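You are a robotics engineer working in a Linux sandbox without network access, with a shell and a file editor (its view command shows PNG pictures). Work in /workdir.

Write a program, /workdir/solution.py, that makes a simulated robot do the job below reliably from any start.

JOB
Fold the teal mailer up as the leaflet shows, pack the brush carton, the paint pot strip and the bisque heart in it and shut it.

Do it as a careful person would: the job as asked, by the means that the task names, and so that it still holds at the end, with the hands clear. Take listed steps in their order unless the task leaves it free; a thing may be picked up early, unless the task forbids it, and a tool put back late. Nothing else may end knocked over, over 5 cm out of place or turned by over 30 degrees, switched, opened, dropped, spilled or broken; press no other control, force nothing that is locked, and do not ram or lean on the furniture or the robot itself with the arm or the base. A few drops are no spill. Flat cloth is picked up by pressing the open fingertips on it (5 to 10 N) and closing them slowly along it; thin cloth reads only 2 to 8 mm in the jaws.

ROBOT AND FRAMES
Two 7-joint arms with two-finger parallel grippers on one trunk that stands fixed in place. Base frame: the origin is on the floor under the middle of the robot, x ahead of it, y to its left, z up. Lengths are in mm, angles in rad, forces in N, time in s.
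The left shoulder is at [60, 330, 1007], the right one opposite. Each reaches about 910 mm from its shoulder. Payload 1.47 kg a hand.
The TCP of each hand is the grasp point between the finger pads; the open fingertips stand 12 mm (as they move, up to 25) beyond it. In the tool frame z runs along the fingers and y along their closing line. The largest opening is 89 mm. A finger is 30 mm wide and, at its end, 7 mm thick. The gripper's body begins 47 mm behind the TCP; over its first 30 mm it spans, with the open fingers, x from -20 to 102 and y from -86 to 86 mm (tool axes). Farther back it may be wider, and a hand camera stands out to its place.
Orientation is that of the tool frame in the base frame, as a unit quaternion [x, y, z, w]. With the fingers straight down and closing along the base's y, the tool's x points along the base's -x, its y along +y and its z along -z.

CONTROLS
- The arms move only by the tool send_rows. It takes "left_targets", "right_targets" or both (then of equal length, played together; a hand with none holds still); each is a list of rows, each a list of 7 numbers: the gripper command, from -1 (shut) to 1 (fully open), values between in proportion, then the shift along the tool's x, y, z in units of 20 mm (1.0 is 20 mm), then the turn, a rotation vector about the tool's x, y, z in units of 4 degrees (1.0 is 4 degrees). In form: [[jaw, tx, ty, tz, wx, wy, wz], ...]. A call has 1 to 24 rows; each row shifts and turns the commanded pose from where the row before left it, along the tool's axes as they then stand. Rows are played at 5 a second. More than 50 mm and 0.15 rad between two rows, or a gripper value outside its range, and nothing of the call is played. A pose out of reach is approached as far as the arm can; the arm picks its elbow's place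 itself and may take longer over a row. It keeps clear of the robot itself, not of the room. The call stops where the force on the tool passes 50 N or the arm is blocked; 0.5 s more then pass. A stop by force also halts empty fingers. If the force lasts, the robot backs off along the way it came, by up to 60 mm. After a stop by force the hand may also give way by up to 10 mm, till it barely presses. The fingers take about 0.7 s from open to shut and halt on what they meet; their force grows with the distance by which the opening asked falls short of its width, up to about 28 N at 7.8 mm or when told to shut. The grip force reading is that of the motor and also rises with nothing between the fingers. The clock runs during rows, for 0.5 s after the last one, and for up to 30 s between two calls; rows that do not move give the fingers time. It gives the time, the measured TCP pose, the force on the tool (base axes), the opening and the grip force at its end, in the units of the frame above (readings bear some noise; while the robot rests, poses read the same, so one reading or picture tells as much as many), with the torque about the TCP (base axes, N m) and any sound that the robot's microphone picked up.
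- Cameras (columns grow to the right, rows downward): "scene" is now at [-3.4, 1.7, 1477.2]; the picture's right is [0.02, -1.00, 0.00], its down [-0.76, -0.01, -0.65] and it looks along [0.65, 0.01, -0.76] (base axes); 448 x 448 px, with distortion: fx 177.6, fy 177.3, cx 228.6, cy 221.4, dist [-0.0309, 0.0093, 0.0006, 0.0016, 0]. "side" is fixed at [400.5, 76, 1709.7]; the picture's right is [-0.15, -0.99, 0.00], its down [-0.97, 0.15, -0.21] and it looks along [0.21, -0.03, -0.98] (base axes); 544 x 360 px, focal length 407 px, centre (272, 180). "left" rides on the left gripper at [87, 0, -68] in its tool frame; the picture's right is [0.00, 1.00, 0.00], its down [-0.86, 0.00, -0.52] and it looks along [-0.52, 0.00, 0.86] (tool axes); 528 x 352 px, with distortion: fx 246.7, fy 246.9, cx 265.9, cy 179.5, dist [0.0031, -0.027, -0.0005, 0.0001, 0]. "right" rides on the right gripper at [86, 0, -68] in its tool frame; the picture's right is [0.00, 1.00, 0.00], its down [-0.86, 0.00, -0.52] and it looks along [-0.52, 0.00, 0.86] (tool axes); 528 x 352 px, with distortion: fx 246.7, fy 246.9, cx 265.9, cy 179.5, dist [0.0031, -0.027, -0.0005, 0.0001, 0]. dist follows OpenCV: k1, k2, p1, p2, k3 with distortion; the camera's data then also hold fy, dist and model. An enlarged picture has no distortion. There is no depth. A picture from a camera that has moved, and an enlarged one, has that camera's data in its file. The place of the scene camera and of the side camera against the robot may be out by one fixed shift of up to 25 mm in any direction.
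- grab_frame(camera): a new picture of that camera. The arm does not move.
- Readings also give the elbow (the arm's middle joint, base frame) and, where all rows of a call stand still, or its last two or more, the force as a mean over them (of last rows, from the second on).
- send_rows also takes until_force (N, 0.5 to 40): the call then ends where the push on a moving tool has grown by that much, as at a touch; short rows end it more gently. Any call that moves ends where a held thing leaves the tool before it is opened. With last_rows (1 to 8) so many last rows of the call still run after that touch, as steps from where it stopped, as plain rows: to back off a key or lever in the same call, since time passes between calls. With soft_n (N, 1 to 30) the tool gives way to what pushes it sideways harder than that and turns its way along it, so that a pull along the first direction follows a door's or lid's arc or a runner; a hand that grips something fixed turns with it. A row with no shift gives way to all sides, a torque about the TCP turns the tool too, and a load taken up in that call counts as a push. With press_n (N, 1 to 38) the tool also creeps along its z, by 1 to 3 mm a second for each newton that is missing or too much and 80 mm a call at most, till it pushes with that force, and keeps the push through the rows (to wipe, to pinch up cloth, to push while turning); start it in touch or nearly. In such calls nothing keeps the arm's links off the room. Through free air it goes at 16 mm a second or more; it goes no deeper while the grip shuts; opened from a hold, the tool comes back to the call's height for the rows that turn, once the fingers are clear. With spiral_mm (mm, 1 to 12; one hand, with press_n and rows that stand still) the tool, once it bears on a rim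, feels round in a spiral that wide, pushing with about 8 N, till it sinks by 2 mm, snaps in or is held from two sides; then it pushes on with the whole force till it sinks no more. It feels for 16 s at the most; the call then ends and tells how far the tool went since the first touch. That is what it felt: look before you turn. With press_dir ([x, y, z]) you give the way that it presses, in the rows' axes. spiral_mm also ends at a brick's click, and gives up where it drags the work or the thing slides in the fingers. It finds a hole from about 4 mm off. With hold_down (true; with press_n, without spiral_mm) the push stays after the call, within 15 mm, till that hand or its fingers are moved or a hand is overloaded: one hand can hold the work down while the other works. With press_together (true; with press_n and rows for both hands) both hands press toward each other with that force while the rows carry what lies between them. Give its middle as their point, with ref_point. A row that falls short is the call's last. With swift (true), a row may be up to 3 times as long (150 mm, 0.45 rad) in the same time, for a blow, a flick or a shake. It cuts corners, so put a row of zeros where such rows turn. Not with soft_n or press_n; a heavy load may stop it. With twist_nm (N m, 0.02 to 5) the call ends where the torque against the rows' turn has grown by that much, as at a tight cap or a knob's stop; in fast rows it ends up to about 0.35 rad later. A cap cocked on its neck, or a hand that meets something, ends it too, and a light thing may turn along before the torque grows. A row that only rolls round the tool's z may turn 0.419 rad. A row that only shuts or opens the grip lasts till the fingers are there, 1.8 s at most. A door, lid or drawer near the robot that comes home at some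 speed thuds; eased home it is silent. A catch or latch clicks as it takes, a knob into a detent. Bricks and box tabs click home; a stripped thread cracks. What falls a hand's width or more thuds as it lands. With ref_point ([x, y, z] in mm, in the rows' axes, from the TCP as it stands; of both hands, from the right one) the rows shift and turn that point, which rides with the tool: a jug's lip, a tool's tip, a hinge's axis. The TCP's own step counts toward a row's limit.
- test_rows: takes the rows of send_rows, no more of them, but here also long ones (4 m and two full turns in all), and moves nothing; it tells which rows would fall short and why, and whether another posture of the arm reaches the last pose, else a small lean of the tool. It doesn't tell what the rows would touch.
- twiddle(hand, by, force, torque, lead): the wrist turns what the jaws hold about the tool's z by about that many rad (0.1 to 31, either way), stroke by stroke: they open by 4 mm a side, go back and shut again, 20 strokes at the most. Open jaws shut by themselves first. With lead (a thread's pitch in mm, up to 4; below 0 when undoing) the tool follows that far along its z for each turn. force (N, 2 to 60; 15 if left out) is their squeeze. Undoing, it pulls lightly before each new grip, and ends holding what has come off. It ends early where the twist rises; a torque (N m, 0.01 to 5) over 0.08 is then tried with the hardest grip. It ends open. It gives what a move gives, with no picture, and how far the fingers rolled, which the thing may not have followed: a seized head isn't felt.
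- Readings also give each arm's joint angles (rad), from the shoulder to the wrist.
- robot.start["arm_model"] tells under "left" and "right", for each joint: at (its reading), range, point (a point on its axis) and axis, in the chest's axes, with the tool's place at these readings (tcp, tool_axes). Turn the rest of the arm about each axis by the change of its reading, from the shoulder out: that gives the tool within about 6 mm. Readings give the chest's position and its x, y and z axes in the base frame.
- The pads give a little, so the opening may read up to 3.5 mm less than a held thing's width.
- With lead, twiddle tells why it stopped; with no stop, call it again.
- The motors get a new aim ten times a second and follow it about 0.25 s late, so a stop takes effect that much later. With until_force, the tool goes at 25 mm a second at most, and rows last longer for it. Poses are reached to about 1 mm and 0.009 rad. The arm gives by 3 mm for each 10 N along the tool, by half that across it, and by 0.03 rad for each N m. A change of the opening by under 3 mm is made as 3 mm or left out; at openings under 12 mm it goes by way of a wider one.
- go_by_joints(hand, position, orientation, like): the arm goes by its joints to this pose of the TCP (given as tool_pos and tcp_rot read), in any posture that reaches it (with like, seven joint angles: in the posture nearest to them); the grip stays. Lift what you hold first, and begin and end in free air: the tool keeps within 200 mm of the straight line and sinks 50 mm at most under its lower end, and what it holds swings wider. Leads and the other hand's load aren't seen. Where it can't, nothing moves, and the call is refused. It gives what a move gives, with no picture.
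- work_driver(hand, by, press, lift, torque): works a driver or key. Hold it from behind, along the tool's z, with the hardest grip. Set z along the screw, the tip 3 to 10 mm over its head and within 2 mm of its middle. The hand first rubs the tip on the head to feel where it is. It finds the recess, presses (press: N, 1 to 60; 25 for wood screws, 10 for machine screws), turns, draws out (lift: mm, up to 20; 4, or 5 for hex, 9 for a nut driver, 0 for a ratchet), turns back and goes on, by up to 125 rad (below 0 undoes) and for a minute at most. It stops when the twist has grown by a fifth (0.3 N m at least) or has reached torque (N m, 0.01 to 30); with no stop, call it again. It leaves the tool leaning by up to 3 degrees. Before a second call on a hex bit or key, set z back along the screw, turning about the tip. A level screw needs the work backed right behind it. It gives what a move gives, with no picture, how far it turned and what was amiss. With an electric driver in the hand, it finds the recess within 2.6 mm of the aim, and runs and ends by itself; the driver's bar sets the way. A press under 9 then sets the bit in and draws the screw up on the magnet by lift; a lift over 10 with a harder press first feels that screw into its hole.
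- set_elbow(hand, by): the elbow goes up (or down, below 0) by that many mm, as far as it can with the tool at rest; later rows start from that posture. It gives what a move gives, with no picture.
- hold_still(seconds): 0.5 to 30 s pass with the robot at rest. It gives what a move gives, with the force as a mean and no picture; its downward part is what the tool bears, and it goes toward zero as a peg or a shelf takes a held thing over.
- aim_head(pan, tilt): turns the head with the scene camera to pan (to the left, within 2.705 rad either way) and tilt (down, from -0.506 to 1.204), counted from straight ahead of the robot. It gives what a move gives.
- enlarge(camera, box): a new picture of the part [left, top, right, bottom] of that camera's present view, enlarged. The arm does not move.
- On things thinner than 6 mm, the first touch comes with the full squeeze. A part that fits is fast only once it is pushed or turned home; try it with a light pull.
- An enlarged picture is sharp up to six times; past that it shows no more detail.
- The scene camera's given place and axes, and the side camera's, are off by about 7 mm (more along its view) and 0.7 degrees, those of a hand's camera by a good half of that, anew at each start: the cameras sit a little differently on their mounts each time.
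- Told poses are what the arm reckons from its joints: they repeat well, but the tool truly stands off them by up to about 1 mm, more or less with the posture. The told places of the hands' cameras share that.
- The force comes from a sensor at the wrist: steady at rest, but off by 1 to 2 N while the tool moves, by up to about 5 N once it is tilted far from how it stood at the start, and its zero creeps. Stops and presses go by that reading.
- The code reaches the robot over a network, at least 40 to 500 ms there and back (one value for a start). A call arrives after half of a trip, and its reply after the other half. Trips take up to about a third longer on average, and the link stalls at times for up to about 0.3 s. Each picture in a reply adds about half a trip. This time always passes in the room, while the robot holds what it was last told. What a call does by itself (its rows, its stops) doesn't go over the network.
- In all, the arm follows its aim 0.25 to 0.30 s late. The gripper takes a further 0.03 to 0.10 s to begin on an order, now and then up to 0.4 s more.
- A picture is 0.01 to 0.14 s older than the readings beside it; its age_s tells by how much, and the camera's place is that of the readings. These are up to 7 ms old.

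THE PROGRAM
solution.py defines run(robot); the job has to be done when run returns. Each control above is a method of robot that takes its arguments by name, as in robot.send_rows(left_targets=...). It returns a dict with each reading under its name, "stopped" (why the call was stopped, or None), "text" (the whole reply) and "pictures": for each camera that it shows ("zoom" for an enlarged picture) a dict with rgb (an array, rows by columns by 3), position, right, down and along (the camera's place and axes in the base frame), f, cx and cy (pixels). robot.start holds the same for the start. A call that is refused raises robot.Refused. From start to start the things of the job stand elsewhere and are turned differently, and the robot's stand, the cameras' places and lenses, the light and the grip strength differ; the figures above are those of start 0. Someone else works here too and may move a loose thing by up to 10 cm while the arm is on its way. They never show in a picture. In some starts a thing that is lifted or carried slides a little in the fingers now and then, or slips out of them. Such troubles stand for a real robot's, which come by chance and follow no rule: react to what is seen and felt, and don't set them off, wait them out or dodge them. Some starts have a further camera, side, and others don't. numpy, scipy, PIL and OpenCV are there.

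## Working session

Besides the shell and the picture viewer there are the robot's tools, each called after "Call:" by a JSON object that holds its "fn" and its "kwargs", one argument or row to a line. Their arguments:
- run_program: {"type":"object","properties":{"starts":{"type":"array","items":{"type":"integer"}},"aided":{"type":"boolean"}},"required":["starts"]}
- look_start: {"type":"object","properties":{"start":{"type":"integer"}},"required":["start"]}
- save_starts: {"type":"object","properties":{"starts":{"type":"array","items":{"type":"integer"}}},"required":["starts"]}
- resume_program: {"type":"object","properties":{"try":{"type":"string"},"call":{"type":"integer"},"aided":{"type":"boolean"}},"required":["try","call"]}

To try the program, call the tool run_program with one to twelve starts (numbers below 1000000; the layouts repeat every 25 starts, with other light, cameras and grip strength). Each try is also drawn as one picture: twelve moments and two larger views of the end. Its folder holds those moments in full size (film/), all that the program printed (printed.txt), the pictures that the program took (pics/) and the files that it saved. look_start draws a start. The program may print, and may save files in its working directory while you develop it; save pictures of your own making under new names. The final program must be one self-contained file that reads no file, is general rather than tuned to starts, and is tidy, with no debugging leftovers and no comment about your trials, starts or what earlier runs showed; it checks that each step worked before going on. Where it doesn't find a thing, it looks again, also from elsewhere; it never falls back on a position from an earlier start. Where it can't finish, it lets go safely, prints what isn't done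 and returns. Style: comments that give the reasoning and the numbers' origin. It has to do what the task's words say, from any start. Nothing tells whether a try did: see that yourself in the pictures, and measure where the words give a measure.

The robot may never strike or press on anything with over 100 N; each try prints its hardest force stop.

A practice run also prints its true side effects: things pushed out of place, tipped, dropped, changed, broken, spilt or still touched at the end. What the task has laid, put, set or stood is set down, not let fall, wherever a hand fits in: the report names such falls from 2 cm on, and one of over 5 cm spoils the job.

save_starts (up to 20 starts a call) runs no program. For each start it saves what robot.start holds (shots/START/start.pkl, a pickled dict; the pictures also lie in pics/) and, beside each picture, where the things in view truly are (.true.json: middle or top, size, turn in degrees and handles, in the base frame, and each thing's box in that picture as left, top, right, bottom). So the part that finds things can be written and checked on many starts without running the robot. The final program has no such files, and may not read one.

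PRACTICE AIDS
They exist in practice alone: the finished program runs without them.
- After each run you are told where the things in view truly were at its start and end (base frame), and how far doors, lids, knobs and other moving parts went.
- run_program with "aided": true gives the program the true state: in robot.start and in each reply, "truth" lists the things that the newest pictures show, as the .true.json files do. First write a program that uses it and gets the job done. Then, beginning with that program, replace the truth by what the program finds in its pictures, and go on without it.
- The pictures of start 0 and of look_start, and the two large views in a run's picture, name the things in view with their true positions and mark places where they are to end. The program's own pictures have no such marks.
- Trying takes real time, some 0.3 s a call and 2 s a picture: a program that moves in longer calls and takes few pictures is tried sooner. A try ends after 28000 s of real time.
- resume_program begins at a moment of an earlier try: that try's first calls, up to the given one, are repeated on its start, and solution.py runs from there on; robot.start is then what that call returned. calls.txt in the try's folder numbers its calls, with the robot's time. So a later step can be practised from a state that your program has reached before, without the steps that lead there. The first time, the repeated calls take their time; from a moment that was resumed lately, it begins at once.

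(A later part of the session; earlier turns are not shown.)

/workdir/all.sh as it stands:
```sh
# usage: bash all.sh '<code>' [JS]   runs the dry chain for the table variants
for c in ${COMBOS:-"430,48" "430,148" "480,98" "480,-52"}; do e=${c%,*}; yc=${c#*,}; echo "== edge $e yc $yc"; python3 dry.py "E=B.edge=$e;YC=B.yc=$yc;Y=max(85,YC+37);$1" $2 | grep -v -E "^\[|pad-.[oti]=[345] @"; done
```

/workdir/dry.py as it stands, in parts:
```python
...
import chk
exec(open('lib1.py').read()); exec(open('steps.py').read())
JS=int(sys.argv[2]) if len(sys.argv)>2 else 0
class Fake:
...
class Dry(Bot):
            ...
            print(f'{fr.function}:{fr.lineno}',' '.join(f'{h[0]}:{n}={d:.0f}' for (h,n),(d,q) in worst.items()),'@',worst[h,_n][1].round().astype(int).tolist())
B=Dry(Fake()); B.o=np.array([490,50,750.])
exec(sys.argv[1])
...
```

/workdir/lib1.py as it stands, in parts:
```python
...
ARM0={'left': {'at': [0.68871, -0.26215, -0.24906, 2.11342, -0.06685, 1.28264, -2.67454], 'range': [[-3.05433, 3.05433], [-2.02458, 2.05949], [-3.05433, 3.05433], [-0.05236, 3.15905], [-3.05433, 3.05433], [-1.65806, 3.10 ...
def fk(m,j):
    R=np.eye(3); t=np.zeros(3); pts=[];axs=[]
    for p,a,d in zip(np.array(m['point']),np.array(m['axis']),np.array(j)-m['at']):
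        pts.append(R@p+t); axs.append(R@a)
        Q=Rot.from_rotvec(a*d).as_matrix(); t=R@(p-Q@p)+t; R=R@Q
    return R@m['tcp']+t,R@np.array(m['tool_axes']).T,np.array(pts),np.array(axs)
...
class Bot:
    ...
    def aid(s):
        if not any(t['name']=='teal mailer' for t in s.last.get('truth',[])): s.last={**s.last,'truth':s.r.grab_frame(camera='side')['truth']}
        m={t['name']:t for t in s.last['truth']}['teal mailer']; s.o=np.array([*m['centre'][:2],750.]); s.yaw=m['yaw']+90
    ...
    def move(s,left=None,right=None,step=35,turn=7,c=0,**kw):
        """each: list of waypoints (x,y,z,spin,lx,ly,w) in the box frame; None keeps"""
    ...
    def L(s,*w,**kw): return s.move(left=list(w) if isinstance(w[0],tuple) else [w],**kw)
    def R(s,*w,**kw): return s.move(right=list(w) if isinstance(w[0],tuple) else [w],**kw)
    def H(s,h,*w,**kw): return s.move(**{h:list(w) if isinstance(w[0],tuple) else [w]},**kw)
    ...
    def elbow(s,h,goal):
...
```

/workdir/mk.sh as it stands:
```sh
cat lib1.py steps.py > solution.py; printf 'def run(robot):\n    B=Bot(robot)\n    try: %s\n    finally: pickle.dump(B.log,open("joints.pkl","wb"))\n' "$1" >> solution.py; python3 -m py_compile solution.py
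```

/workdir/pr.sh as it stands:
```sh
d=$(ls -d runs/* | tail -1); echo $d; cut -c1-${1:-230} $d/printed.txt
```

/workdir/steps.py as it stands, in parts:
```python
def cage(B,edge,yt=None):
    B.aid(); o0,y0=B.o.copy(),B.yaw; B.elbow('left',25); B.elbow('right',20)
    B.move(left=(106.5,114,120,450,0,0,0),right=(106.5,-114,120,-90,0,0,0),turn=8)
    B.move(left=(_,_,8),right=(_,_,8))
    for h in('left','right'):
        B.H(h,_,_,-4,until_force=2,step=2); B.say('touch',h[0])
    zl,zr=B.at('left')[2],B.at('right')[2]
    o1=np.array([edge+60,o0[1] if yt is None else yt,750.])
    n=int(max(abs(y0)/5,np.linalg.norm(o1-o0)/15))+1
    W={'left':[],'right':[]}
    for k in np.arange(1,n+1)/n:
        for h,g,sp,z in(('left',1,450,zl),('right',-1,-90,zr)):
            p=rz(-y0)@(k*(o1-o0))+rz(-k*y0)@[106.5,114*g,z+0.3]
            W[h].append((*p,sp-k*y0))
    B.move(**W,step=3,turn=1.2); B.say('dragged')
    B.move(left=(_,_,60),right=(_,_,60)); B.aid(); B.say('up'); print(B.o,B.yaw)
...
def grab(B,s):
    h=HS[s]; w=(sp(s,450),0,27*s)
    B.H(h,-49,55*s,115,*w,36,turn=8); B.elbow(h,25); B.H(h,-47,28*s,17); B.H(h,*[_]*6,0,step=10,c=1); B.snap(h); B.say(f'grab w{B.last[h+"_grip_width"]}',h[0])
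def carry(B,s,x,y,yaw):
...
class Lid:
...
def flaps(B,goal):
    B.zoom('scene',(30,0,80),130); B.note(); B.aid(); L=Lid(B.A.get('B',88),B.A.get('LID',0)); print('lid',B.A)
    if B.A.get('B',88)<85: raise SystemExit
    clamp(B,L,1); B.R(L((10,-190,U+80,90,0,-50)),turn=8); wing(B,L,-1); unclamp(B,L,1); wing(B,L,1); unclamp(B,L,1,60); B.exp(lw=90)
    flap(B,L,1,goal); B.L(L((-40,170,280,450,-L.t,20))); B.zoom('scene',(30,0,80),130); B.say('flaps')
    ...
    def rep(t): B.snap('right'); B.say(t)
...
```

```bash
cd /workdir; python3 - <<'E'
s=open('steps.py').read()
s=s.replace("B.elbow(h,25); B.H(h,-47,28*s,17)","B.elbow(h,25 if s>0 else -5); B.H(h,-47,28*s,17)")
s=s.replace("""B.aid(); o0,y0=B.o.copy(),B.yaw; B.elbow('left',25); B.elbow('right',20)
    B.move(left=(106.5,114,120,450,0,0,0),right=(106.5,-114,120,-90,0,0,0),turn=8)""","""B.aid(); o0,y0=B.o.copy(),B.yaw
    B.move(left=(106.5,114,120,450,0,0,0),right=(106.5,-114,120,-90,0,0,0),turn=8); B.elbow('left',0); B.elbow('right',0)""")
open('steps.py','w').write(s)
E
COMBOS="430,48 480,-52" bash all.sh 'B.o=np.array([E+60,Y,750.]); cage(B,E,Y); back1(B); back2(B); front1(B); front2(B); B.L(-20,190,120); walls(B,E,YC)' 2
```

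```text
== edge 430 yc 48
l cage     sw 4[-7..4] |y|>267 J6 0.7  [0.3, 0.4, -0.1, 1.9, 0.0, 0.8, 1.8]
l back1    sw -1[-1..81] |y|>286 J6 0.8 J2:0.43 [-0.4, 0.9, 0.7, 1.4, 0.1, 1.2, 0.1]
l back2    sw 30[15..30] |y|>357 J6 0.5  [-0.6, 0.7, 0.7, 1.5, 0.1, 1.3, -0.1]
l front1   sw 25[25..75] |y|>442 J6 0.5 J7:0.40 [-1.2, 1.2, 1.3, 2.4, -1.1, 0.6, -2.3]
l front2   sw 68[68..72] |y|>586 J6 0.4  [-1.5, 1.2, 1.6, 2.4, -0.9, 0.9, -2.5]
l <module> sw 73[73..73] |y|>610 J6 0.9 J7:0.41 [-1.7, 1.3, 1.7, 2.4, -0.8, 1.0, -2.6]
l ears     sw 73[54..73] |y|>568 J6 0.6  [-1.7, 1.4, 1.2, 2.4, -0.3, 0.6, -1.7]
l ear      sw 75[75..77] |y|>604 J6 0.3  [-1.6, 1.4, 1.2, 2.4, -0.3, 0.5, -1.7]
l bear     sw 76[76..77] |y|>590 J6 0.4  [-1.4, 1.5, 1.2, 2.2, -0.3, 0.6, -1.7]
l ears     sw 76[61..76] |y|>598 J6 0.6  [-1.7, 1.0, 1.5, 2.4, -0.3, 0.7, -1.4]
l grab     sw 54[3..54] |y|>333 J6 0.2  [-0.7, 0.5, 1.0, 2.4, 0.0, 0.2, 1.9]
l carry    sw 25[25..34] |y|>411 J6 0.3  [-0.8, 0.7, 1.0, 2.1, -0.2, 0.8, 1.4]
l side     sw 37[36..43] |y|>462 J6 0.8  [-0.8, 0.7, 1.0, 2.1, -0.2, 0.8, 1.4]
l drop     sw 35[34..64] |y|>455 J6 0.8  [-1.1, 1.1, 1.4, 1.6, -0.6, 1.5, -0.5]
l side     sw 66[44..84] |y|>454 J6 0.6 J7:0.23 [-0.9, 0.7, 1.5, 2.1, -0.8, 1.2, -2.0]
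r cage     sw 22[-40..22] |y|>129 J6 0.8  [0.5, 0.6, -0.0, 1.6, 0.0, 1.0, 2.1]
r back1    sw -1[-1..25] |y|>217 J6 0.4  [0.5, 0.5, 0.5, 2.3, -2.3, 0.9, -0.2]
r back2    sw 13[7..13] |y|>222 J6 0.4  [0.3, 0.3, 0.5, 2.3, -1.3, 0.4, -1.2]
r front1   sw 7[-1..25] |y|>249 J6 0.4 J7:0.38 [0.2, 0.5, 0.9, 2.4, -1.9, 0.9, 2.6]
r front2   sw 21[14..23] |y|>264 J6 0.4  [-0.2, 0.1, 1.1, 2.4, -1.2, 0.4, 1.9]
r grab     sw 6[-7..21] |y|>201 J6 0.2  [1.0, 0.4, -0.3, 2.2, 1.1, 0.5, 1.4]
r carry    sw -7[-10..-7] |y|>189 J6 0.6  [0.9, 0.6, -0.3, 1.9, 1.0, 0.7, 1.2]
r drop     sw -10[-10..-5] |y|>189 J6 0.7  [0.6, 0.2, -0.3, 2.0, 0.7, 1.0, -0.7]
r ears     sw -4[-4..63] |y|>284 J6 -0.5  [-0.9, 1.4, 1.1, 2.6, -0.2, -0.5, -1.5]
r ear      sw 78[76..79] |y|>440 J6 -0.7  [-0.8, 1.5, 1.1, 2.5, -0.2, -0.5, -1.5]
r bear     sw 78[76..79] |y|>448 J6 -0.7  [-0.8, 1.5, 1.1, 2.5, -0.2, -0.6, -1.5]
r ears     sw 78[46..78] |y|>461 J6 -0.7 J4:0.42 [-1.0, 0.6, 1.6, 2.7, 0.5, -0.3, -1.2]
r side     sw 34[4..40] |y|>198 J6 -0.6 J4:0.34 [0.6, 0.5, 0.1, 1.7, -0.1, 1.0, -1.9]
r walls    sw 3[1..3] |y|>248 J6 0.4  [0.5, -0.1, 0.2, 2.5, 0.5, 0.4, -2.4]
r grab     sw -1[-1..2] |y|>189 J6 0.1  [0.8, 0.5, 0.1, 2.0, 0.6, 0.1, 2.3]
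r carry    sw 2[2..8] |y|>194 J6 0.2  [0.3, 0.5, 0.3, 2.0, 0.6, 0.5, 1.5]
r side     sw 10[10..15] |y|>260 J6 0.5  [0.3, 0.5, 0.3, 2.0, 0.6, 0.5, 1.5]
== edge 480 yc -52
l cage     sw 4[-14..4] |y|>242 J6 0.8  [0.3, 0.6, -0.1, 1.6, 0.0, 0.9, 1.8]
l back1    sw -1[-1..79] |y|>283 J6 0.9 J2:0.41 J7:0.45 [-0.2, 1.1, 0.6, 1.0, 0.1, 1.4, 0.2]
l back2    sw 31[18..31] |y|>356 J6 0.5  [-0.5, 0.9, 0.6, 1.2, 0.0, 1.4, -0.0]
l front1   sw 28[28..74] |y|>433 J6 0.6 J7:0.38 [-1.1, 1.2, 1.3, 2.2, -1.1, 0.6, -2.4]
l front2   sw 70[70..74] |y|>573 J6 0.5  [-1.4, 1.2, 1.5, 2.2, -0.9, 0.9, -2.6]
l <module> sw 73[73..73] |y|>601 J6 0.9 J7:0.39 [-1.6, 1.3, 1.6, 2.2, -0.8, 1.0, -2.7]
l ears     sw 73[54..73] |y|>563 J6 0.6  [-1.5, 1.4, 1.2, 2.3, -0.3, 0.6, -1.6]
l ear      sw 76[76..77] |y|>589 J6 0.4  [-1.4, 1.5, 1.2, 2.2, -0.3, 0.6, -1.6]
l bear     sw 77[77..78] |y|>570 J6 0.5  [-1.3, 1.5, 1.2, 2.0, -0.3, 0.7, -1.6]
l ears     sw 77[62..77] |y|>593 J6 0.6  [-1.5, 1.0, 1.4, 2.3, -0.3, 0.7, -1.4]
l grab     sw 55[11..55] |y|>356 J6 0.3  [-0.6, 0.6, 0.9, 2.2, -0.1, 0.3, 2.0]
l carry    sw 28[28..38] |y|>412 J6 0.4  [-0.6, 0.9, 1.0, 1.8, -0.3, 0.9, 1.5]
l side     sw 40[40..46] |y|>438 J6 0.9  [-0.6, 0.9, 1.0, 1.8, -0.3, 0.9, 1.5]
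l drop     sw 39[38..65] |y|>433 J6 0.9  [-0.8, 1.1, 1.4, 1.3, -0.6, 1.5, -0.4]
l side     sw 66[46..84] |y|>437 J6 0.6 J7:0.22 [-0.7, 0.8, 1.3, 1.9, -0.8, 1.2, -2.1]
r cage     sw 22[-48..22] |y|>128 J6 1.0  [0.5, 0.8, -0.0, 1.3, 0.0, 1.1, 2.0]
r back1    sw -1[-1..29] |y|>216 J6 0.4  [0.4, 0.6, 0.5, 2.2, -2.4, 0.9, -0.3]
r back2    sw 14[10..14] |y|>229 J6 0.4  [0.3, 0.4, 0.5, 2.2, -1.2, 0.4, -1.3]
r front1   sw 10[5..18] |y|>224 J6 0.4 J7:0.36 [0.4, 0.4, 0.5, 2.3, -1.9, 0.6, 2.6]
r front2   sw 11[8..12] |y|>238 J6 0.3  [0.3, 0.2, 0.5, 2.3, -1.1, 0.3, 1.8]
r grab     sw 5[-4..14] |y|>206 J6 0.2  [0.8, 0.5, -0.1, 2.0, 1.0, 0.5, 1.4]
r carry    sw -4[-6..-4] |y|>202 J6 0.6  [0.7, 0.6, -0.2, 1.7, 0.8, 0.8, 1.3]
r drop     sw -6[-6..-2] |y|>202 J6 0.8  [0.3, 0.4, -0.1, 1.8, 0.7, 1.0, -0.7]
r ears     sw -1[-1..65] |y|>291 J6 -0.3  [-1.0, 1.4, 1.2, 2.5, 0.1, -0.3, -1.8]
r ear      sw 80[79..83] |y|>478 J6 -0.4  [-1.0, 1.5, 1.2, 2.4, 0.0, -0.2, -1.8]
r bear     sw 80[78..83] |y|>481 J6 -0.5  [-1.0, 1.5, 1.2, 2.4, 0.1, -0.4, -1.8]
r ears     sw 82[48..82] |y|>492 J6 -0.5  [-1.1, 0.6, 1.6, 2.6, 0.6, -0.1, -1.4]
r side     sw 35[7..48] |y|>222 J6 -0.4 J4:0.44 J7:0.42 [0.4, 0.5, 0.2, 1.6, -0.1, 1.0, -1.9]
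r walls    sw 5[2..5] |y|>264 J6 0.4  [0.2, -0.0, 0.4, 2.4, 0.5, 0.4, -2.6]
r grab     sw -0[-0..3] |y|>207 J6 0.2  [0.6, 0.6, 0.1, 2.0, 0.7, 0.2, 2.1]
r carry    sw 3[3..8] |y|>210 J6 0.2  [0.3, 0.6, 0.2, 1.8, 0.5, 0.6, 1.5]
r side     sw 9[9..14] |y|>254 J6 0.6  [0.3, 0.6, 0.2, 1.8, 0.5, 0.6, 1.5]
```

```bash
cd /workdir; python3 dry.py 'B.o=np.array([490,85,750.]);B.exp(B=83,F=80); B.L(-20,190,120); B.R(-100,-40,90,0,-30,-10); walls(B,430,48)' | grep -v -E "^\[|pad-.[oti]=[345] @"; bash mk.sh 'B.aid(); B.L(-20,190,120); walls(B,430,48); B.L(-30,260,150,_,0,25); B.snap("right"); B.say("end")'
```

```text
ear:73 l:back-lfe=4 @ [-72, 109, 21, 270, 0, 68, 0]
drop:67 r:pad-F=4 @ [-46, -33, 33, -90, 0, -27, 30]
ear:73 r:back-rfe=4 @ [-72, -109, 21, 90, 0, -68, 0]
ears:100 r:NEAR=250 @ [-20, -190, 100, 90, 0, -45, 0]
side:110 r:NEAR=250 @ [-20, -190, 100, 90, 0, -45, 0]
side:111 r:NEAR=230 @ [-8, -222, 45, 180, 0, -50, 0]
side:113 r:NEAR=237 @ [-8, -219, 28, 180, 0, -52, 0]
side:114 r:NEAR=267 @ [-8, -182, 27, 180, 0, -52, 0]
side:115 r:NEAR=267 @ [-8, -180, 30, 180, 0, -52, 0]
drop:67 l:pad-F=4 @ [-45, 33, 33, 450, 0, 27, 30]
```

Call:
{"fn": "resume_program", "kwargs": {
  "try": "runs/039_start12",
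  "call": 60,
  "aided": true
}}

```text
start 12: the program ran to its end; ended at 352 s after 160 calls; force stops 0; side effects: kit box front is still touched; picture: runs/044_start12/film.png
truly, at the start (base frame, mm): teal mailer middle [577.0, 56.0, 751.0], turned -93.0 degrees; brush carton middle [738.0, -177.0, 758.0], turned 134.0 degrees; teal mailer inside top [581.0, 56.0, 753.0], turned -93.0 degrees; paint pot strip middle [717.0, 236.0, 758.0], turned -71.0 degrees; bisque heart middle [645.0, -281.0, 758.0], turned 4.0 degrees; teal mailer left front ear middle [511.0, 159.0, 751.0], turned to -0.0 degrees (shut 90.0, open 0.0); teal mailer front wall middle [504.0, 60.0, 751.0], turned to 0.0 degrees (shut 90.0, open 0.0); teal mailer right front ear middle [499.0, -39.0, 751.0], turned to -0.0 degrees (shut 90.0, open 0.0); teal mailer right inner wall middle [568.0, -119.0, 751.0], turned to -0.0 degrees (shut 90.0, open 0.0); teal mailer left outer wall middle [584.0, 168.0, 751.0], turned to -0.0 degrees (shut 90.0, open 0.0); teal mailer left wall top middle [585.0, 200.0, 751.0], turned to -0.0 degrees (shut 90.0, open 0.0); teal mailer right wall top middle [569.0, -88.0, 751.0], turned to -0.0 degrees (shut 90.0, open 0.0); teal mailer left inner wall middle [587.0, 231.0, 751.0], turned to -0.0 degrees (shut 90.0, open 0.0); teal mailer right outer wall middle [571.0, -56.0, 751.0], turned to -0.0 degrees (shut 90.0, open 0.0); drying fan plug middle [515.0, -422.0, 865.0], turned 0.0 degrees; teal mailer left back ear middle [655.0, 151.0, 751.0], turned to 0.0 degrees (shut 90.0, open 0.0)
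truly, at the end (base frame, mm): teal mailer middle [539.0, 89.0, 752.0], turned -80.0 degrees; brush carton middle [738.0, -177.0, 758.0], turned 134.0 degrees; teal mailer inside top [543.0, 90.0, 753.0], turned -80.0 degrees; paint pot strip middle [717.0, 236.0, 758.0], turned -71.0 degrees; bisque heart middle [645.0, -281.0, 758.0], turned 4.0 degrees; teal mailer front wall middle [495.0, 81.0, 780.0], turned to 90.2 degrees (shut 90.0, open 0.0); teal mailer right front ear middle [528.0, 5.0, 778.0], turned to 89.4 degrees (shut 90.0, open 0.0); teal mailer right inner wall middle [553.0, 14.0, 781.0], turned to 91.3 degrees (shut 90.0, open 0.0); teal mailer right outer wall middle [554.0, 7.0, 780.0], turned to 89.5 degrees (shut 90.0, open 0.0); teal mailer right wall top middle [553.0, 10.0, 809.0], turned to 88.0 degrees (shut 90.0, open 0.0); teal mailer right back ear middle [579.0, 14.0, 779.0], turned to 89.4 degrees (shut 90.0, open 0.0); teal mailer back wall middle [584.0, 97.0, 780.0], turned to 89.4 degrees (shut 90.0, open 0.0); teal mailer lid middle [589.0, 98.0, 852.0], turned to -5.1 degrees (shut 90.0, open 0.0); teal mailer left front ear middle [500.0, 163.0, 778.0], turned to 89.4 degrees (shut 90.0, open 0.0); teal mailer right lid wing middle [605.0, 7.0, 852.0], turned to 0.0 degrees (shut 90.0, open 0.0); teal mailer left inner wall middle [526.0, 164.0, 781.0], turned to 88.9 degrees (shut 90.0, open 0.0)
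truly, parts that move: teal mailer left front ear turns from 90 (shut) to 0 (open) degrees: -0 at the start, -1 to 167.5 on the way, 89.4 at the end; teal mailer front wall turns from 90 (shut) to 0 (open) degrees: 0 at the start, 0 to 90.4 on the way, 90.2 at the end; teal mailer right front ear turns from 90 (shut) to 0 (open) degrees: -0 at the start, -1 to 170.4 on the way, 89.4 at the end; teal mailer right inner wall turns from 90 (shut) to 0 (open) degrees: -0 at the start, -0 to 109.5 on the way, 91.3 at the end; teal mailer left outer wall turns from 90 (shut) to 0 (open) degrees: -0 at the start, -0 to 90.5 on the way, 89.5 at the end; teal mailer left wall top turns from 90 (shut) to 0 (open) degrees: -0 at the start, -0 to 99.2 on the way, 90.4 at the end; teal mailer right wall top turns from 90 (shut) to 0 (open) degrees: -0 at the start, -0 to 89.8 on the way, 88 at the end; teal mailer left inner wall turns from 90 (shut) to 0 (open) degrees: -0 at the start, -0 to 109.4 on the way, 88.9 at the end
.2 1.4) M[541, 128, 752] -28 t0 F=90 B=82 lfe=93 rfe=89 lbe=92 rbe=89 lo=1 ro=90 rt=71 ri=110
275 wiped l(-45.5 27.1 16.9) F(0.5 -2.9 0.7) r(-8.6 -87.5 11.8) F(-0.4 3.7 2.3) M[540, 128, 751] -28 t0 F=90 B=85 lfe=93 rfe=89 lbe=92 rbe=89 lo=1 ro=90 rt=81 ri=99 heard: click
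280 press r(0.0 -78.6 61.0) F(-0.1 -0.3 1.2) M[541, 129, 752] -28 t0 F=90 LID=-4 lfe=93 rfe=90 lbe=92 rbe=90 lo=1 ro=90 rt=83 ri=97
282 press r(-0.1 -77.7 60.6) F(0.2 0.1 0.6) M[541, 129, 752] -28 t0 F=90 LID=-4 lfe=93 rfe=90 lbe=92 rbe=90 lo=1 ro=90 rt=88 ri=91
283 free l(-45.1 28.6 17.1) F(0.5 0.1 0.2) r(-10.5 -78.8 110.0) F(0.1 0.6 -0.1) M[541, 129, 752] -28 t0 F=90 B=88 LID=-4 lfe=93 rfe=89 lbe=92 lo=1 ro=90 rt=88 ri=91
302 grab w3.2 r(-47.0 -29.6 17.4) F(0.2 -0.9 3.4) M[539, 130, 752] -28 t0 F=90 B=88 LID=-4 lfe=92 rfe=89 rbe=89 ro=90 rt=88 ri=91 lw=1
305 carried r(-45.8 -28.6 17.5) F(-0.8 0.3 5.2) M[538, 89, 752] 10 t0 F=90 B=88 LID=-4 lfe=92 rfe=89 rbe=89 ro=90 rt=88 ri=91 lw=1
309 elbow 80>57 in 1 l(-20.0 190.5 100.1) F(0.5 -0.2 0.0) M[539, 89, 752] 10 t0 F=90 B=88 LID=-4 lfe=92 rfe=89 rbe=89 ro=90 rt=88 ri=91
315 rolled l(-7.0 225.9 31.3) F(0.5 0.1 0.1) r(-44.8 -35.9 29.7) F(0.3 -0.2 2.9) M[540, 85, 772] 10 t14 F=90 B=89 LID=-4 lfe=92 rfe=89 rbe=89 ro=90 lt=1 rt=88 ri=91
319 o25 l(-9.3 180.9 25.9) F(0.1 0.2 -0.7) r(-45.0 -30.2 17.5) F(0.9 -0.6 2.8) M[540, 88, 752] 10 t0 F=90 B=89 lfe=92 rfe=89 rbe=89 lo=17 ro=90 lt=8 rt=88 li=7 ri=91
323 o88 l(-7.6 92.8 96.0) F(0.4 0.9 0.3) r(-44.7 -29.9 17.4) F(-0.0 -0.6 3.6) M[540, 88, 752] 10 t0 F=90 lfe=92 rfe=89 rbe=89 lo=83 ro=90 lt=6 rt=88 li=5 ri=91 lw=1
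338 shut w9.2 l(-7.7 81.7 20.6) F(-0.3 0.7 3.9) M[539, 89, 751] 10 t0 F=90 lfe=89 rfe=89 lbe=89 lo=90 ro=90 lt=71 rt=88 li=109 ri=91 lw=1
341 wiped l(-7.8 91.2 11.0) F(0.9 -3.7 2.2) r(-45.7 -27.1 17.2) F(0.2 2.9 3.6) M[538, 91, 751] 10 t0 F=90 lfe=89 rfe=89 lbe=89 rbe=89 lo=90 ro=90 lt=84 rt=88 li=96 ri=91
347 press l(0.1 79.1 60.1) F(0.4 -0.1 1.1) M[539, 89, 751] 10 t0 F=90 lfe=89 rfe=89 lbe=89 lo=90 ro=90 lt=87 rt=88 li=93 ri=91 lw=0
348 press l(0.3 79.0 59.7) F(0.2 -0.1 1.5) M[539, 89, 752] 10 t0 F=90 lfe=89 rfe=89 lbe=89 lo=90 ro=90 lt=90 rt=88 li=89 ri=91 lw=0
350 free l(-9.7 79.9 109.9) F(0.5 0.2 0.6) r(-45.1 -29.5 17.3) F(0.8 0.1 0.2) M[539, 89, 752] 10 t0 F=90 B=89 LID=-5 rfe=89 rbe=89 ro=90 lt=90 rt=88 li=89 ri=91 lw=0
352 end l(-29.1 259.8 149.8) F(0.6 0.1 0.4) r(-45.0 -29.5 17.4) F(1.1 0.2 -0.1) M[539, 89, 752] 10 t0 F=90 B=89 LID=-5 lfe=89 rfe=89 rbe=89 ro=90 rt=88 li=89 ri=91
```

View /workdir/runs/044_start12/film.png

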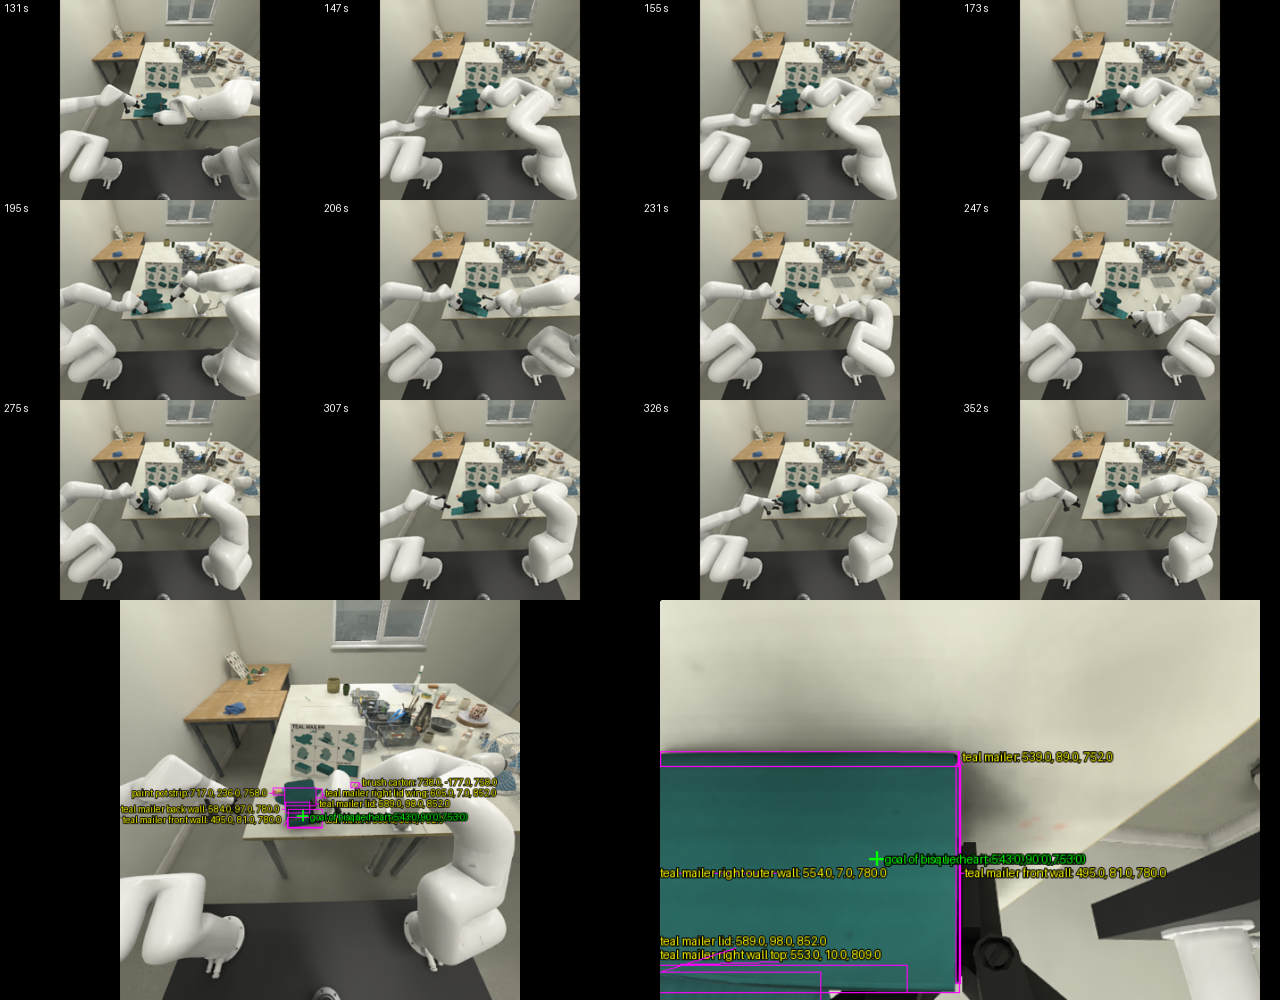

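```bash
cd /workdir; bash pr.sh 200 | head -60; tail -3 runs/044_start12/calls.txt | cut -c1-200
```

```text
runs/044_start12
140 grab w2.8 r(-46.9 -28.4 16.8) F(0.1 0.1 1.2) M[489, 59, 752] 1 t0 F=90 B=82 LID=-4 lfe=-1 rfe=-1 rbe=-11 lw=1
141 carried r(-45.2 -28.9 16.9) F(0.3 -0.6 1.5) M[540, 88, 751] 10 t0 F=90 B=82 LID=-4 lfe=-1 rfe=-1 rbe=-11 lw=1
146 elbow 41>49 in 1 l(-19.9 170.2 109.9) F(0.5 0.0 -0.1) M[540, 88, 751] 10 t0 F=90 B=82 LID=-4 lfe=-1 rfe=-1 rbe=-11 lw=1
150 e45 l(-32.3 109.0 21.2) F(-1.0 0.6 -0.4) r(-45.1 -28.4 16.7) F(1.8 0.6 2.4) M[540, 88, 751] 9 t0 F=90 B=82 lfe=37 rfe=-1 lbe=-11 rbe=-11
155 e l(-25.6 46.7 21.8) F(1.4 0.2 0.0) r(-45.6 -29.2 16.9) F(0.1 -1.1 3.4) M[540, 87, 751] 10 t0 F=90 B=81 lfe=167 rfe=-1 lbe=-11 rbe=-11 lw=1
158 free l(-24.6 135.0 22.0) F(0.4 0.2 -0.1) M[539, 88, 751] 10 t0 F=90 B=81 lfe=93 rfe=-1 lbe=-11 rbe=-11
162 e45 l(32.4 111.4 21.5) F(1.7 0.7 -0.3) r(-46.3 -28.4 16.9) F(-0.6 -0.7 3.5) M[538, 89, 752] 10 t0 F=90 B=95 lfe=93 rfe=-1 lbe=29 rbe=-11 lw=1
163 e80 l(21.2 93.8 21.8) F(0.7 1.2 0.2) r(-46.0 -29.6 16.9) F(-1.1 -1.7 4.0) M[539, 87, 751] 10 t0 F=90 B=92 lfe=93 rfe=-1 lbe=73 rbe=-11 lt=1 lw=1
166 e115 l(42.9 76.2 21.7) F(0.2 1.3 0.3) r(-45.7 -29.4 16.9) F(-0.5 -1.5 3.2) M[540, 87, 751] 10 t0 F=90 B=79 lfe=93 rfe=-1 lbe=112 rbe=-11 lt=1 lw=1
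168 e160 l(41.4 53.6 21.7) F(0.6 1.4 -0.1) r(-45.6 -29.7 16.8) F(-0.5 -1.9 3.5) M[540, 87, 751] 9 t0 F=90 B=88 LID=-4 lfe=93 rfe=-1 lbe=158 lt=1 lw=1
170 pinch w6.8 l(43.7 54.5 21.7) F(0.1 2.3 2.4) r(-45.9 -29.2 16.9) F(-0.6 -1.7 3.2) M[539, 87, 751] 10 t0 F=90 B=89 LID=-4 lfe=93 rfe=-1 lbe=172 lt=1 lw=1
175 free l(38.0 134.2 21.0) F(0.6 0.1 0.0) M[539, 89, 751] 10 t0 F=90 B=84 lfe=93 rfe=-1 lbe=92 rbe=-11 lt=1 lw=1
192 elbow 4>22 in 1 l(-48.9 54.9 115.2) F(0.5 -0.2 0.2) M[539, 88, 751] 10 t0 F=81 B=83 LID=-4 T=-1 lfe=93 rfe=-1 lbe=92 lw=1
195 grab w2.8 l(-47.3 27.8 16.8) F(0.5 0.2 0.0) M[537, 89, 752] 10 t0 F=90 B=82 LID=-4 lfe=93 rfe=-1 lbe=92 lt=1 lw=1
198 carried l(-45.3 28.5 16.9) F(0.7 0.4 0.5) M[541, 129, 752] -20 t0 F=90 B=81 LID=-4 lfe=93 rfe=-1 lbe=92 lt=1 lw=1
209 elbow -1>28 in 5 r(-20.2 -170.1 109.7) F(0.3 0.1 0.0) M[541, 129, 752] -20 t0 F=90 B=80 LID=-4 lfe=93 rfe=-1 lbe=92 lt=1
214 e45 l(-45.1 29.1 17.0) F(2.0 1.0 0.5) r(-32.9 -108.7 21.2) F(-1.0 -0.7 -0.4) M[542, 130, 752] -19 t0 F=90 B=80 lfe=93 rfe=33 lbe=92 rbe=-11 ro=1 lt=1
218 e l(-45.6 28.2 16.8) F(-0.8 0.4 0.2) r(-26.1 -47.0 21.5) F(1.3 -0.1 0.7) M[540, 129, 751] -20 t0 F=90 B=79 lfe=93 rfe=170 lbe=92 rbe=-11 ro=1
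221 free r(-24.8 -134.6 21.4) F(0.5 -0.0 -0.3) M[541, 129, 752] -20 t0 F=90 B=79 lfe=93 rfe=95 lbe=92 rbe=-11 ro=1 lt=1
222 carried l(-45.7 27.8 17.0) F(0.1 0.4 0.1) M[540, 129, 752] -28 t0 F=90 B=78 lfe=93 rfe=95 lbe=92 rbe=-11 ro=1 lt=1
226 e45 l(-46.0 27.8 16.9) F(-1.6 0.4 0.2) r(31.6 -110.8 21.4) F(1.8 -0.3 0.1) M[539, 129, 752] -29 t0 F=90 B=93 lfe=93 rfe=95 lbe=92 rbe=35 ro=0
228 e80 l(-45.2 28.9 17.3) F(0.5 1.4 0.4) r(20.2 -94.1 20.9) F(-0.1 -1.4 0.4) M[541, 129, 752] -28 t0 F=89 B=90 lfe=93 rfe=95 lbe=92 rbe=75 ro=0
231 e115 l(-45.3 28.7 17.2) F(0.6 1.4 0.6) r(42.8 -75.9 21.7) F(-0.3 -1.2 0.5) M[541, 129, 752] -28 t0 F=89 B=80 lfe=93 rfe=95 lbe=92 rbe=109 ro=0
233 e160 l(-45.8 28.7 16.9) F(-0.6 2.4 0.3) r(41.5 -54.3 21.5) F(1.0 -2.4 -0.4) M[541, 130, 752] -28 t0 F=90 B=90 lfe=93 rfe=95 lbe=92 rbe=157 ro=0
235 pinch w6.8 l(-46.2 28.9 16.7) F(-1.1 2.9 0.2) r(44.6 -54.0 21.5) F(1.5 -3.2 0.9) M[540, 130, 752] -28 t0 F=90 B=89 LID=-4 lfe=93 rfe=95 lbe=92 rbe=172 ro=0
240 free r(37.6 -134.2 21.6) F(0.1 -0.0 0.3) M[541, 129, 752] -28 t0 F=90 B=84 lfe=93 rfe=95 lbe=92 rbe=92 ro=0
248 rolled l(-44.8 33.8 30.3) F(-0.0 0.2 1.2) r(-8.5 -225.8 30.6) F(-0.1 -0.3 0.0) M[542, 131, 772] -28 t14 F=90 B=81 LID=-4 lfe=93 rfe=95 lbe=92 lo=13 lt=1 lw=1
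252 o25 l(-44.7 28.3 16.8) F(1.0 0.5 1.1) r(-8.5 -182.4 26.3) F(0.0 -0.4 -1.0) M[541, 129, 752] -28 t0 F=90 B=81 lfe=93 rfe=95 lbe=92 rbe=92 lo=1 ro=17 lt=1 rt=8 ri=8
256 o88 l(-44.9 28.5 16.9) F(0.4 0.9 0.1) r(-9.1 -91.7 95.1) F(-0.1 -1.4 0.4) M[541, 129, 752] -28 t0 F=90 B=81 lfe=93 rfe=95 lbe=92 rbe=92 lo=1 ro=82 rt=6 ri=5
271 shut w9.2 r(-8.5 -79.2 19.6) F(-0.8 3.2 1.4) M[541, 128, 752] -28 t0 F=90 B=82 lfe=93 rfe=89 lbe=92 rbe=89 lo=1 ro=90 rt=71 ri=110
275 wiped l(-45.5 27.1 16.9) F(0.5 -2.9 0.7) r(-8.6 -87.5 11.8) F(-0.4 3.7 2.3) M[540, 128, 751] -28 t0 F=90 B=85 lfe=93 rfe=89 lbe=92 rbe=89 lo=1 ro=90 rt=81 ri=99 heard: click
280 press r(0.0 -78.6 61.0) F(-0.1 -0.3 1.2) M[541, 129, 752] -28 t0 F=90 LID=-4 lfe=93 rfe=90 lbe=92 rbe=90 lo=1 ro=90 rt=83 ri=97
282 press r(-0.1 -77.7 60.6) F(0.2 0.1 0.6) M[541, 129, 752] -28 t0 F=90 LID=-4 lfe=93 rfe=90 lbe=92 rbe=90 lo=1 ro=90 rt=88 ri=91
283 free l(-45.1 28.6 17.1) F(0.5 0.1 0.2) r(-10.5 -78.8 110.0) F(0.1 0.6 -0.1) M[541, 129, 752] -28 t0 F=90 B=88 LID=-4 lfe=93 rfe=89 lbe=92 lo=1 ro=90 rt=88 ri=91
302 grab w3.2 r(-47.0 -29.6 17.4) F(0.2 -0.9 3.4) M[539, 130, 752] -28 t0 F=90 B=88 LID=-4 lfe=92 rfe=89 rbe=89 ro=90 rt=88 ri=91 lw=1
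305 carried r(-45.8 -28.6 17.5) F(-0.8 0.3 5.2) M[538, 89, 752] 10 t0 F=90 B=88 LID=-4 lfe=92 rfe=89 rbe=89 ro=90 rt=88 ri=91 lw=1
309 elbow 80>57 in 1 l(-20.0 190.5 100.1) F(0.5 -0.2 0.0) M[539, 89, 752] 10 t0 F=90 B=88 LID=-4 lfe=92 rfe=89 rbe=89 ro=90 rt=88 ri=91
315 rolled l(-7.0 225.9 31.3) F(0.5 0.1 0.1) r(-44.8 -35.9 29.7) F(0.3 -0.2 2.9) M[540, 85, 772] 10 t14 F=90 B=89 LID=-4 lfe=92 rfe=89 rbe=89 ro=90 lt=1 rt=88 ri=91
319 o25 l(-9.3 180.9 25.9) F(0.1 0.2 -0.7) r(-45.0 -30.2 17.5) F(0.9 -0.6 2.8) M[540, 88, 752] 10 t0 F=90 B=89 lfe=92 rfe=89 rbe=89 lo=17 ro=90 lt=8 rt=88 li=7 ri=91
323 o88 l(-7.6 92.8 96.0) F(0.4 0.9 0.3) r(-44.7 -29.9 17.4) F(-0.0 -0.6 3.6) M[540, 88, 752] 10 t0 F=90 lfe=92 rfe=89 rbe=89 lo=83 ro=90 lt=6 rt=88 li=5 ri=91 lw=1
338 shut w9.2 l(-7.7 81.7 20.6) F(-0.3 0.7 3.9) M[539, 89, 751] 10 t0 F=90 lfe=89 rfe=89 lbe=89 lo=90 ro=90 lt=71 rt=88 li=109 ri=91 lw=1
341 wiped l(-7.8 91.2 11.0) F(0.9 -3.7 2.2) r(-45.7 -27.1 17.2) F(0.2 2.9 3.6) M[538, 91, 751] 10 t0 F=90 lfe=89 rfe=89 lbe=89 rbe=89 lo=90 ro=90 lt=84 rt=88 li=96 ri=91
347 press l(0.1 79.1 60.1) F(0.4 -0.1 1.1) M[539, 89, 751] 10 t0 F=90 lfe=89 rfe=89 lbe=89 lo=90 ro=90 lt=87 rt=88 li=93 ri=91 lw=0
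348 press l(0.3 79.0 59.7) F(0.2 -0.1 1.5) M[539, 89, 752] 10 t0 F=90 lfe=89 rfe=89 lbe=89 lo=90 ro=90 lt=90 rt=88 li=89 ri=91 lw=0
350 free l(-9.7 79.9 109.9) F(0.5 0.2 0.6) r(-45.1 -29.5 17.3) F(0.8 0.1 0.2) M[539, 89, 752] 10 t0 F=90 B=89 LID=-5 rfe=89 rbe=89 ro=90 lt=90 rt=88 li=89 ri=91 lw=0
352 end l(-29.1 259.8 149.8) F(0.6 0.1 0.4) r(-45.0 -29.5 17.4) F(1.1 0.2 -0.1) M[539, 89, 752] 10 t0 F=90 B=89 LID=-5 lfe=89 rfe=89 rbe=89 ro=90 rt=88 li=89 ri=91
218 349.7 s grab_frame
219 352.3 s send_rows
220 352.4 s grab_frame
```

```bash
cd /workdir; python3 dry.py 'B.o=np.array([540,88,750.]);B.yaw=10;B.exp(B=89,F=90,LID=-4,lfe=90,rfe=90,lbe=90,rbe=90,lo=90,ro=90,lt=90,rt=90,li=90,ri=90); B.A={"B":89,"LID":-4}; B.note=lambda:0; B.R(-47,-28,17,-90,0,-27,0,c=1); B.L(-30,260,150,180,0,25,0); carry(B,-1,560,135,-8); drop(B,-1); flaps(B,110); crease(B); shut(B)' | grep -v -E "^\[|pad-.[oti]=[345] @"; python3 dry.py 'B.o=np.array([540,88,750.]);B.yaw=10; B.A={"B":89,"LID":-4}; B.note=lambda:0;grab(B,-1);  B.L(-30,260,150,180,0,25,0); B.elbow("left",45); carry(B,-1,560,135,-8); drop(B,-1); flaps(B,110); crease(B); shut(B)' 2
```

```text
lid {'B': 89, 'LID': -4}
wing:154 r:POST=28 @ [81, -145, 105, 87, 2, -68, 0]
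crease:179 r:POST=36 @ [13, -160, 135, 104, -10, -69, 30]
shut:193 l:pad-T=5 @ [1, 5, 124, 450, 10, 0, 85]
lid {'B': 89, 'LID': -4}
l <module> sw 7[7..12] |y|>367 J6 1.0 J7:-0.34 [0.6, -0.2, -0.8, 2.4, 0.3, 1.0, -3.4]
l clamp    sw 39[36..50] |y|>491 J6 1.0 J7:0.20 [2.3, -1.1, -2.1, 1.6, 0.3, 1.1, -1.9]
l unclamp  sw 50[49..50] |y|>509 J6 1.1  [2.2, -1.1, -2.2, 1.4, 0.3, 1.4, -1.9]
l wing     sw 50[49..51] |y|>503 J6 1.1  [2.3, -1.1, -2.1, 1.6, 0.3, 1.1, -1.9]
l unclamp  sw 50[49..50] |y|>510 J6 1.1  [2.2, -1.1, -2.2, 1.4, 0.2, 1.4, -1.9]
l flap     sw 47[6..47] |y|>321 J6 0.9 J1:-0.04 J3:0.29 [3.0, -0.3, -2.7, 1.7, 0.2, 1.1, 1.6]
l flaps    sw 6[6..6] |y|>331 J6 1.1 J1:0.08 J3:0.22 [2.8, -0.3, -2.8, 1.6, 0.3, 1.4, 1.3]
l shut     sw 6[3..12] |y|>297 J6 0.4 J1:-0.16 J3:0.17 [3.0, -0.6, -2.9, 1.3, -0.2, 1.6, 1.5]
r grab     sw 23[-17..23] |y|>195 J6 0.7  [0.8, 0.5, -0.3, 1.9, 1.0, 0.7, 1.3]
r carry    sw -8[-9..-8] |y|>165 J6 0.5  [1.0, 0.6, -0.3, 1.9, 1.0, 0.5, 1.6]
r drop     sw -9[-9..-2] |y|>165 J6 0.5  [0.8, 0.1, -0.3, 2.2, 0.8, 0.6, -0.3]
r flaps    sw -2[-6..-2] |y|>280 J6 0.7  [0.4, 0.3, -0.3, 1.9, 1.2, 1.1, -1.9]
r wing     sw -6[-6..-3] |y|>238 J6 1.0  [0.5, 0.7, -0.1, 1.8, 1.7, 1.0, -2.3]
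r crease   sw -3[-3..-2] |y|>230 J6 0.9 J7:-0.35 [0.5, 0.6, -0.1, 2.0, 2.0, 0.9, -2.9]
r unclamp  sw -2[-3..-2] |y|>235 J6 0.9 J7:0.14 [0.4, 0.4, -0.2, 2.2, 1.9, 1.0, -2.9]
r crease   sw -3[-3..-1] |y|>286 J6 1.0 J7:0.17 [0.4, 0.1, -0.2, 2.4, 1.7, 1.0, -2.8]
r shut     sw -1[-10..-1] |y|>183 J6 0.6 J7:0.36 [0.9, 0.4, -0.4, 1.7, 0.3, 1.0, 2.1]
```

```bash
cd /workdir; python3 - <<'E'
s=open('dry.py').read()
s=s.replace("B=Dry(Fake())","""def frm(run):
    global B
    F=Fake()
    for h,t,j in pickle.load(open(f'runs/{run}_start12/joints.pkl','rb')):
        F.j[h]=np.array(j); p,R=fk(ARM0[h],j)[:2]; F.p[h]=p+[0,0,1007]; F.R[h]=R; F.w[h]=0
    F.start=F.rep(); B=Dry(F); B.note=lambda:0
B=Dry(Fake())""")
open('dry.py','w').write(s)
s=open('steps.py').read()
s=s.replace("B.R(L((10,-190,U+80,90,0,-50)),turn=8); wing","B.R(L((10,-190,U+80,90,0,-50)),turn=8); B.elbow('right',35); wing")
open('steps.py','w').write(s)
E
python3 dry.py 'frm("044");B.o=np.array([540,88,750.]);B.yaw=10; B.A={"B":89,"LID":-4}; print(B.at("left"),B.at("right")); carry(B,-1,560,135,-8); drop(B,-1); flaps(B,110); crease(B); shut(B)' 2
```

```text
[-2.95944923e+01  2.59512717e+02  1.49093062e+02  1.79972726e+02
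  4.32818780e-02  2.48096181e+01  0.00000000e+00] [-44.80482968 -30.27557728  17.89487473 -90.15987968  -0.15409755
 -26.64971213   0.        ]
lid {'B': 89, 'LID': -4}
l clamp    sw 68[60..69] |y|>524 J6 1.1  [-1.0, 1.4, 1.3, 1.6, -0.1, 1.1, -1.7]
l unclamp  sw 69[68..69] |y|>542 J6 1.1  [-1.0, 1.4, 1.3, 1.4, -0.1, 1.4, -1.7]
l wing     sw 69[69..69] |y|>525 J6 1.1  [-1.0, 1.4, 1.3, 1.6, -0.1, 1.1, -1.7]
l unclamp  sw 69[69..69] |y|>543 J6 1.1  [-1.0, 1.4, 1.3, 1.4, -0.1, 1.4, -1.7]
l flap     sw 66[10..66] |y|>342 J6 0.8  [-0.3, 0.3, 0.7, 1.7, 0.1, 1.1, 1.7]
l flaps    sw 12[11..12] |y|>349 J6 1.1  [-0.6, 0.3, 0.6, 1.6, 0.2, 1.3, 1.4]
l shut     sw 12[5..20] |y|>318 J6 0.4  [-0.3, 0.6, 0.5, 1.3, -0.3, 1.6, 1.6]
r carry    sw 10[8..10] |y|>220 J6 0.3  [0.5, 0.6, 0.2, 1.9, 0.5, 0.3, 1.9]
r drop     sw 8[3..8] |y|>220 J6 0.3  [0.1, 0.1, 0.4, 2.2, 0.7, 0.6, -0.3]
r flaps    sw 3[3..9] |y|>305 J6 0.6  [-0.2, 0.4, 0.5, 1.9, 0.9, 0.9, -1.8]
r wing     sw 35[35..57] |y|>416 J6 0.2  [-0.5, 1.1, 1.2, 1.9, 0.7, 0.3, -1.9]
r crease   sw 56[56..85] |y|>418 J6 -0.4 J7:0.41 [-0.6, 1.4, 1.4, 2.1, 0.6, -0.2, -2.4]
r unclamp  sw 73[69..73] |y|>449 J6 -0.2  [-0.9, 1.2, 1.4, 2.3, 0.6, -0.0, -2.4]
r crease   sw 66[62..66] |y|>532 J6 0.0  [-1.2, 1.1, 1.6, 2.5, 0.7, 0.1, -2.3]
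r shut     sw 59[9..59] |y|>253 J6 0.1  [0.2, 0.4, 0.4, 1.7, -0.1, 0.9, 2.3]
```

```bash
cd /workdir; bash mk.sh 'B.o=np.array([540,88,750.]);B.yaw=10; B.q["right"][6]=0; carry(B,-1,560,135,-8); drop(B,-1); flaps(B,110); crease(B); shut(B)'
```

```text
(no output)
```

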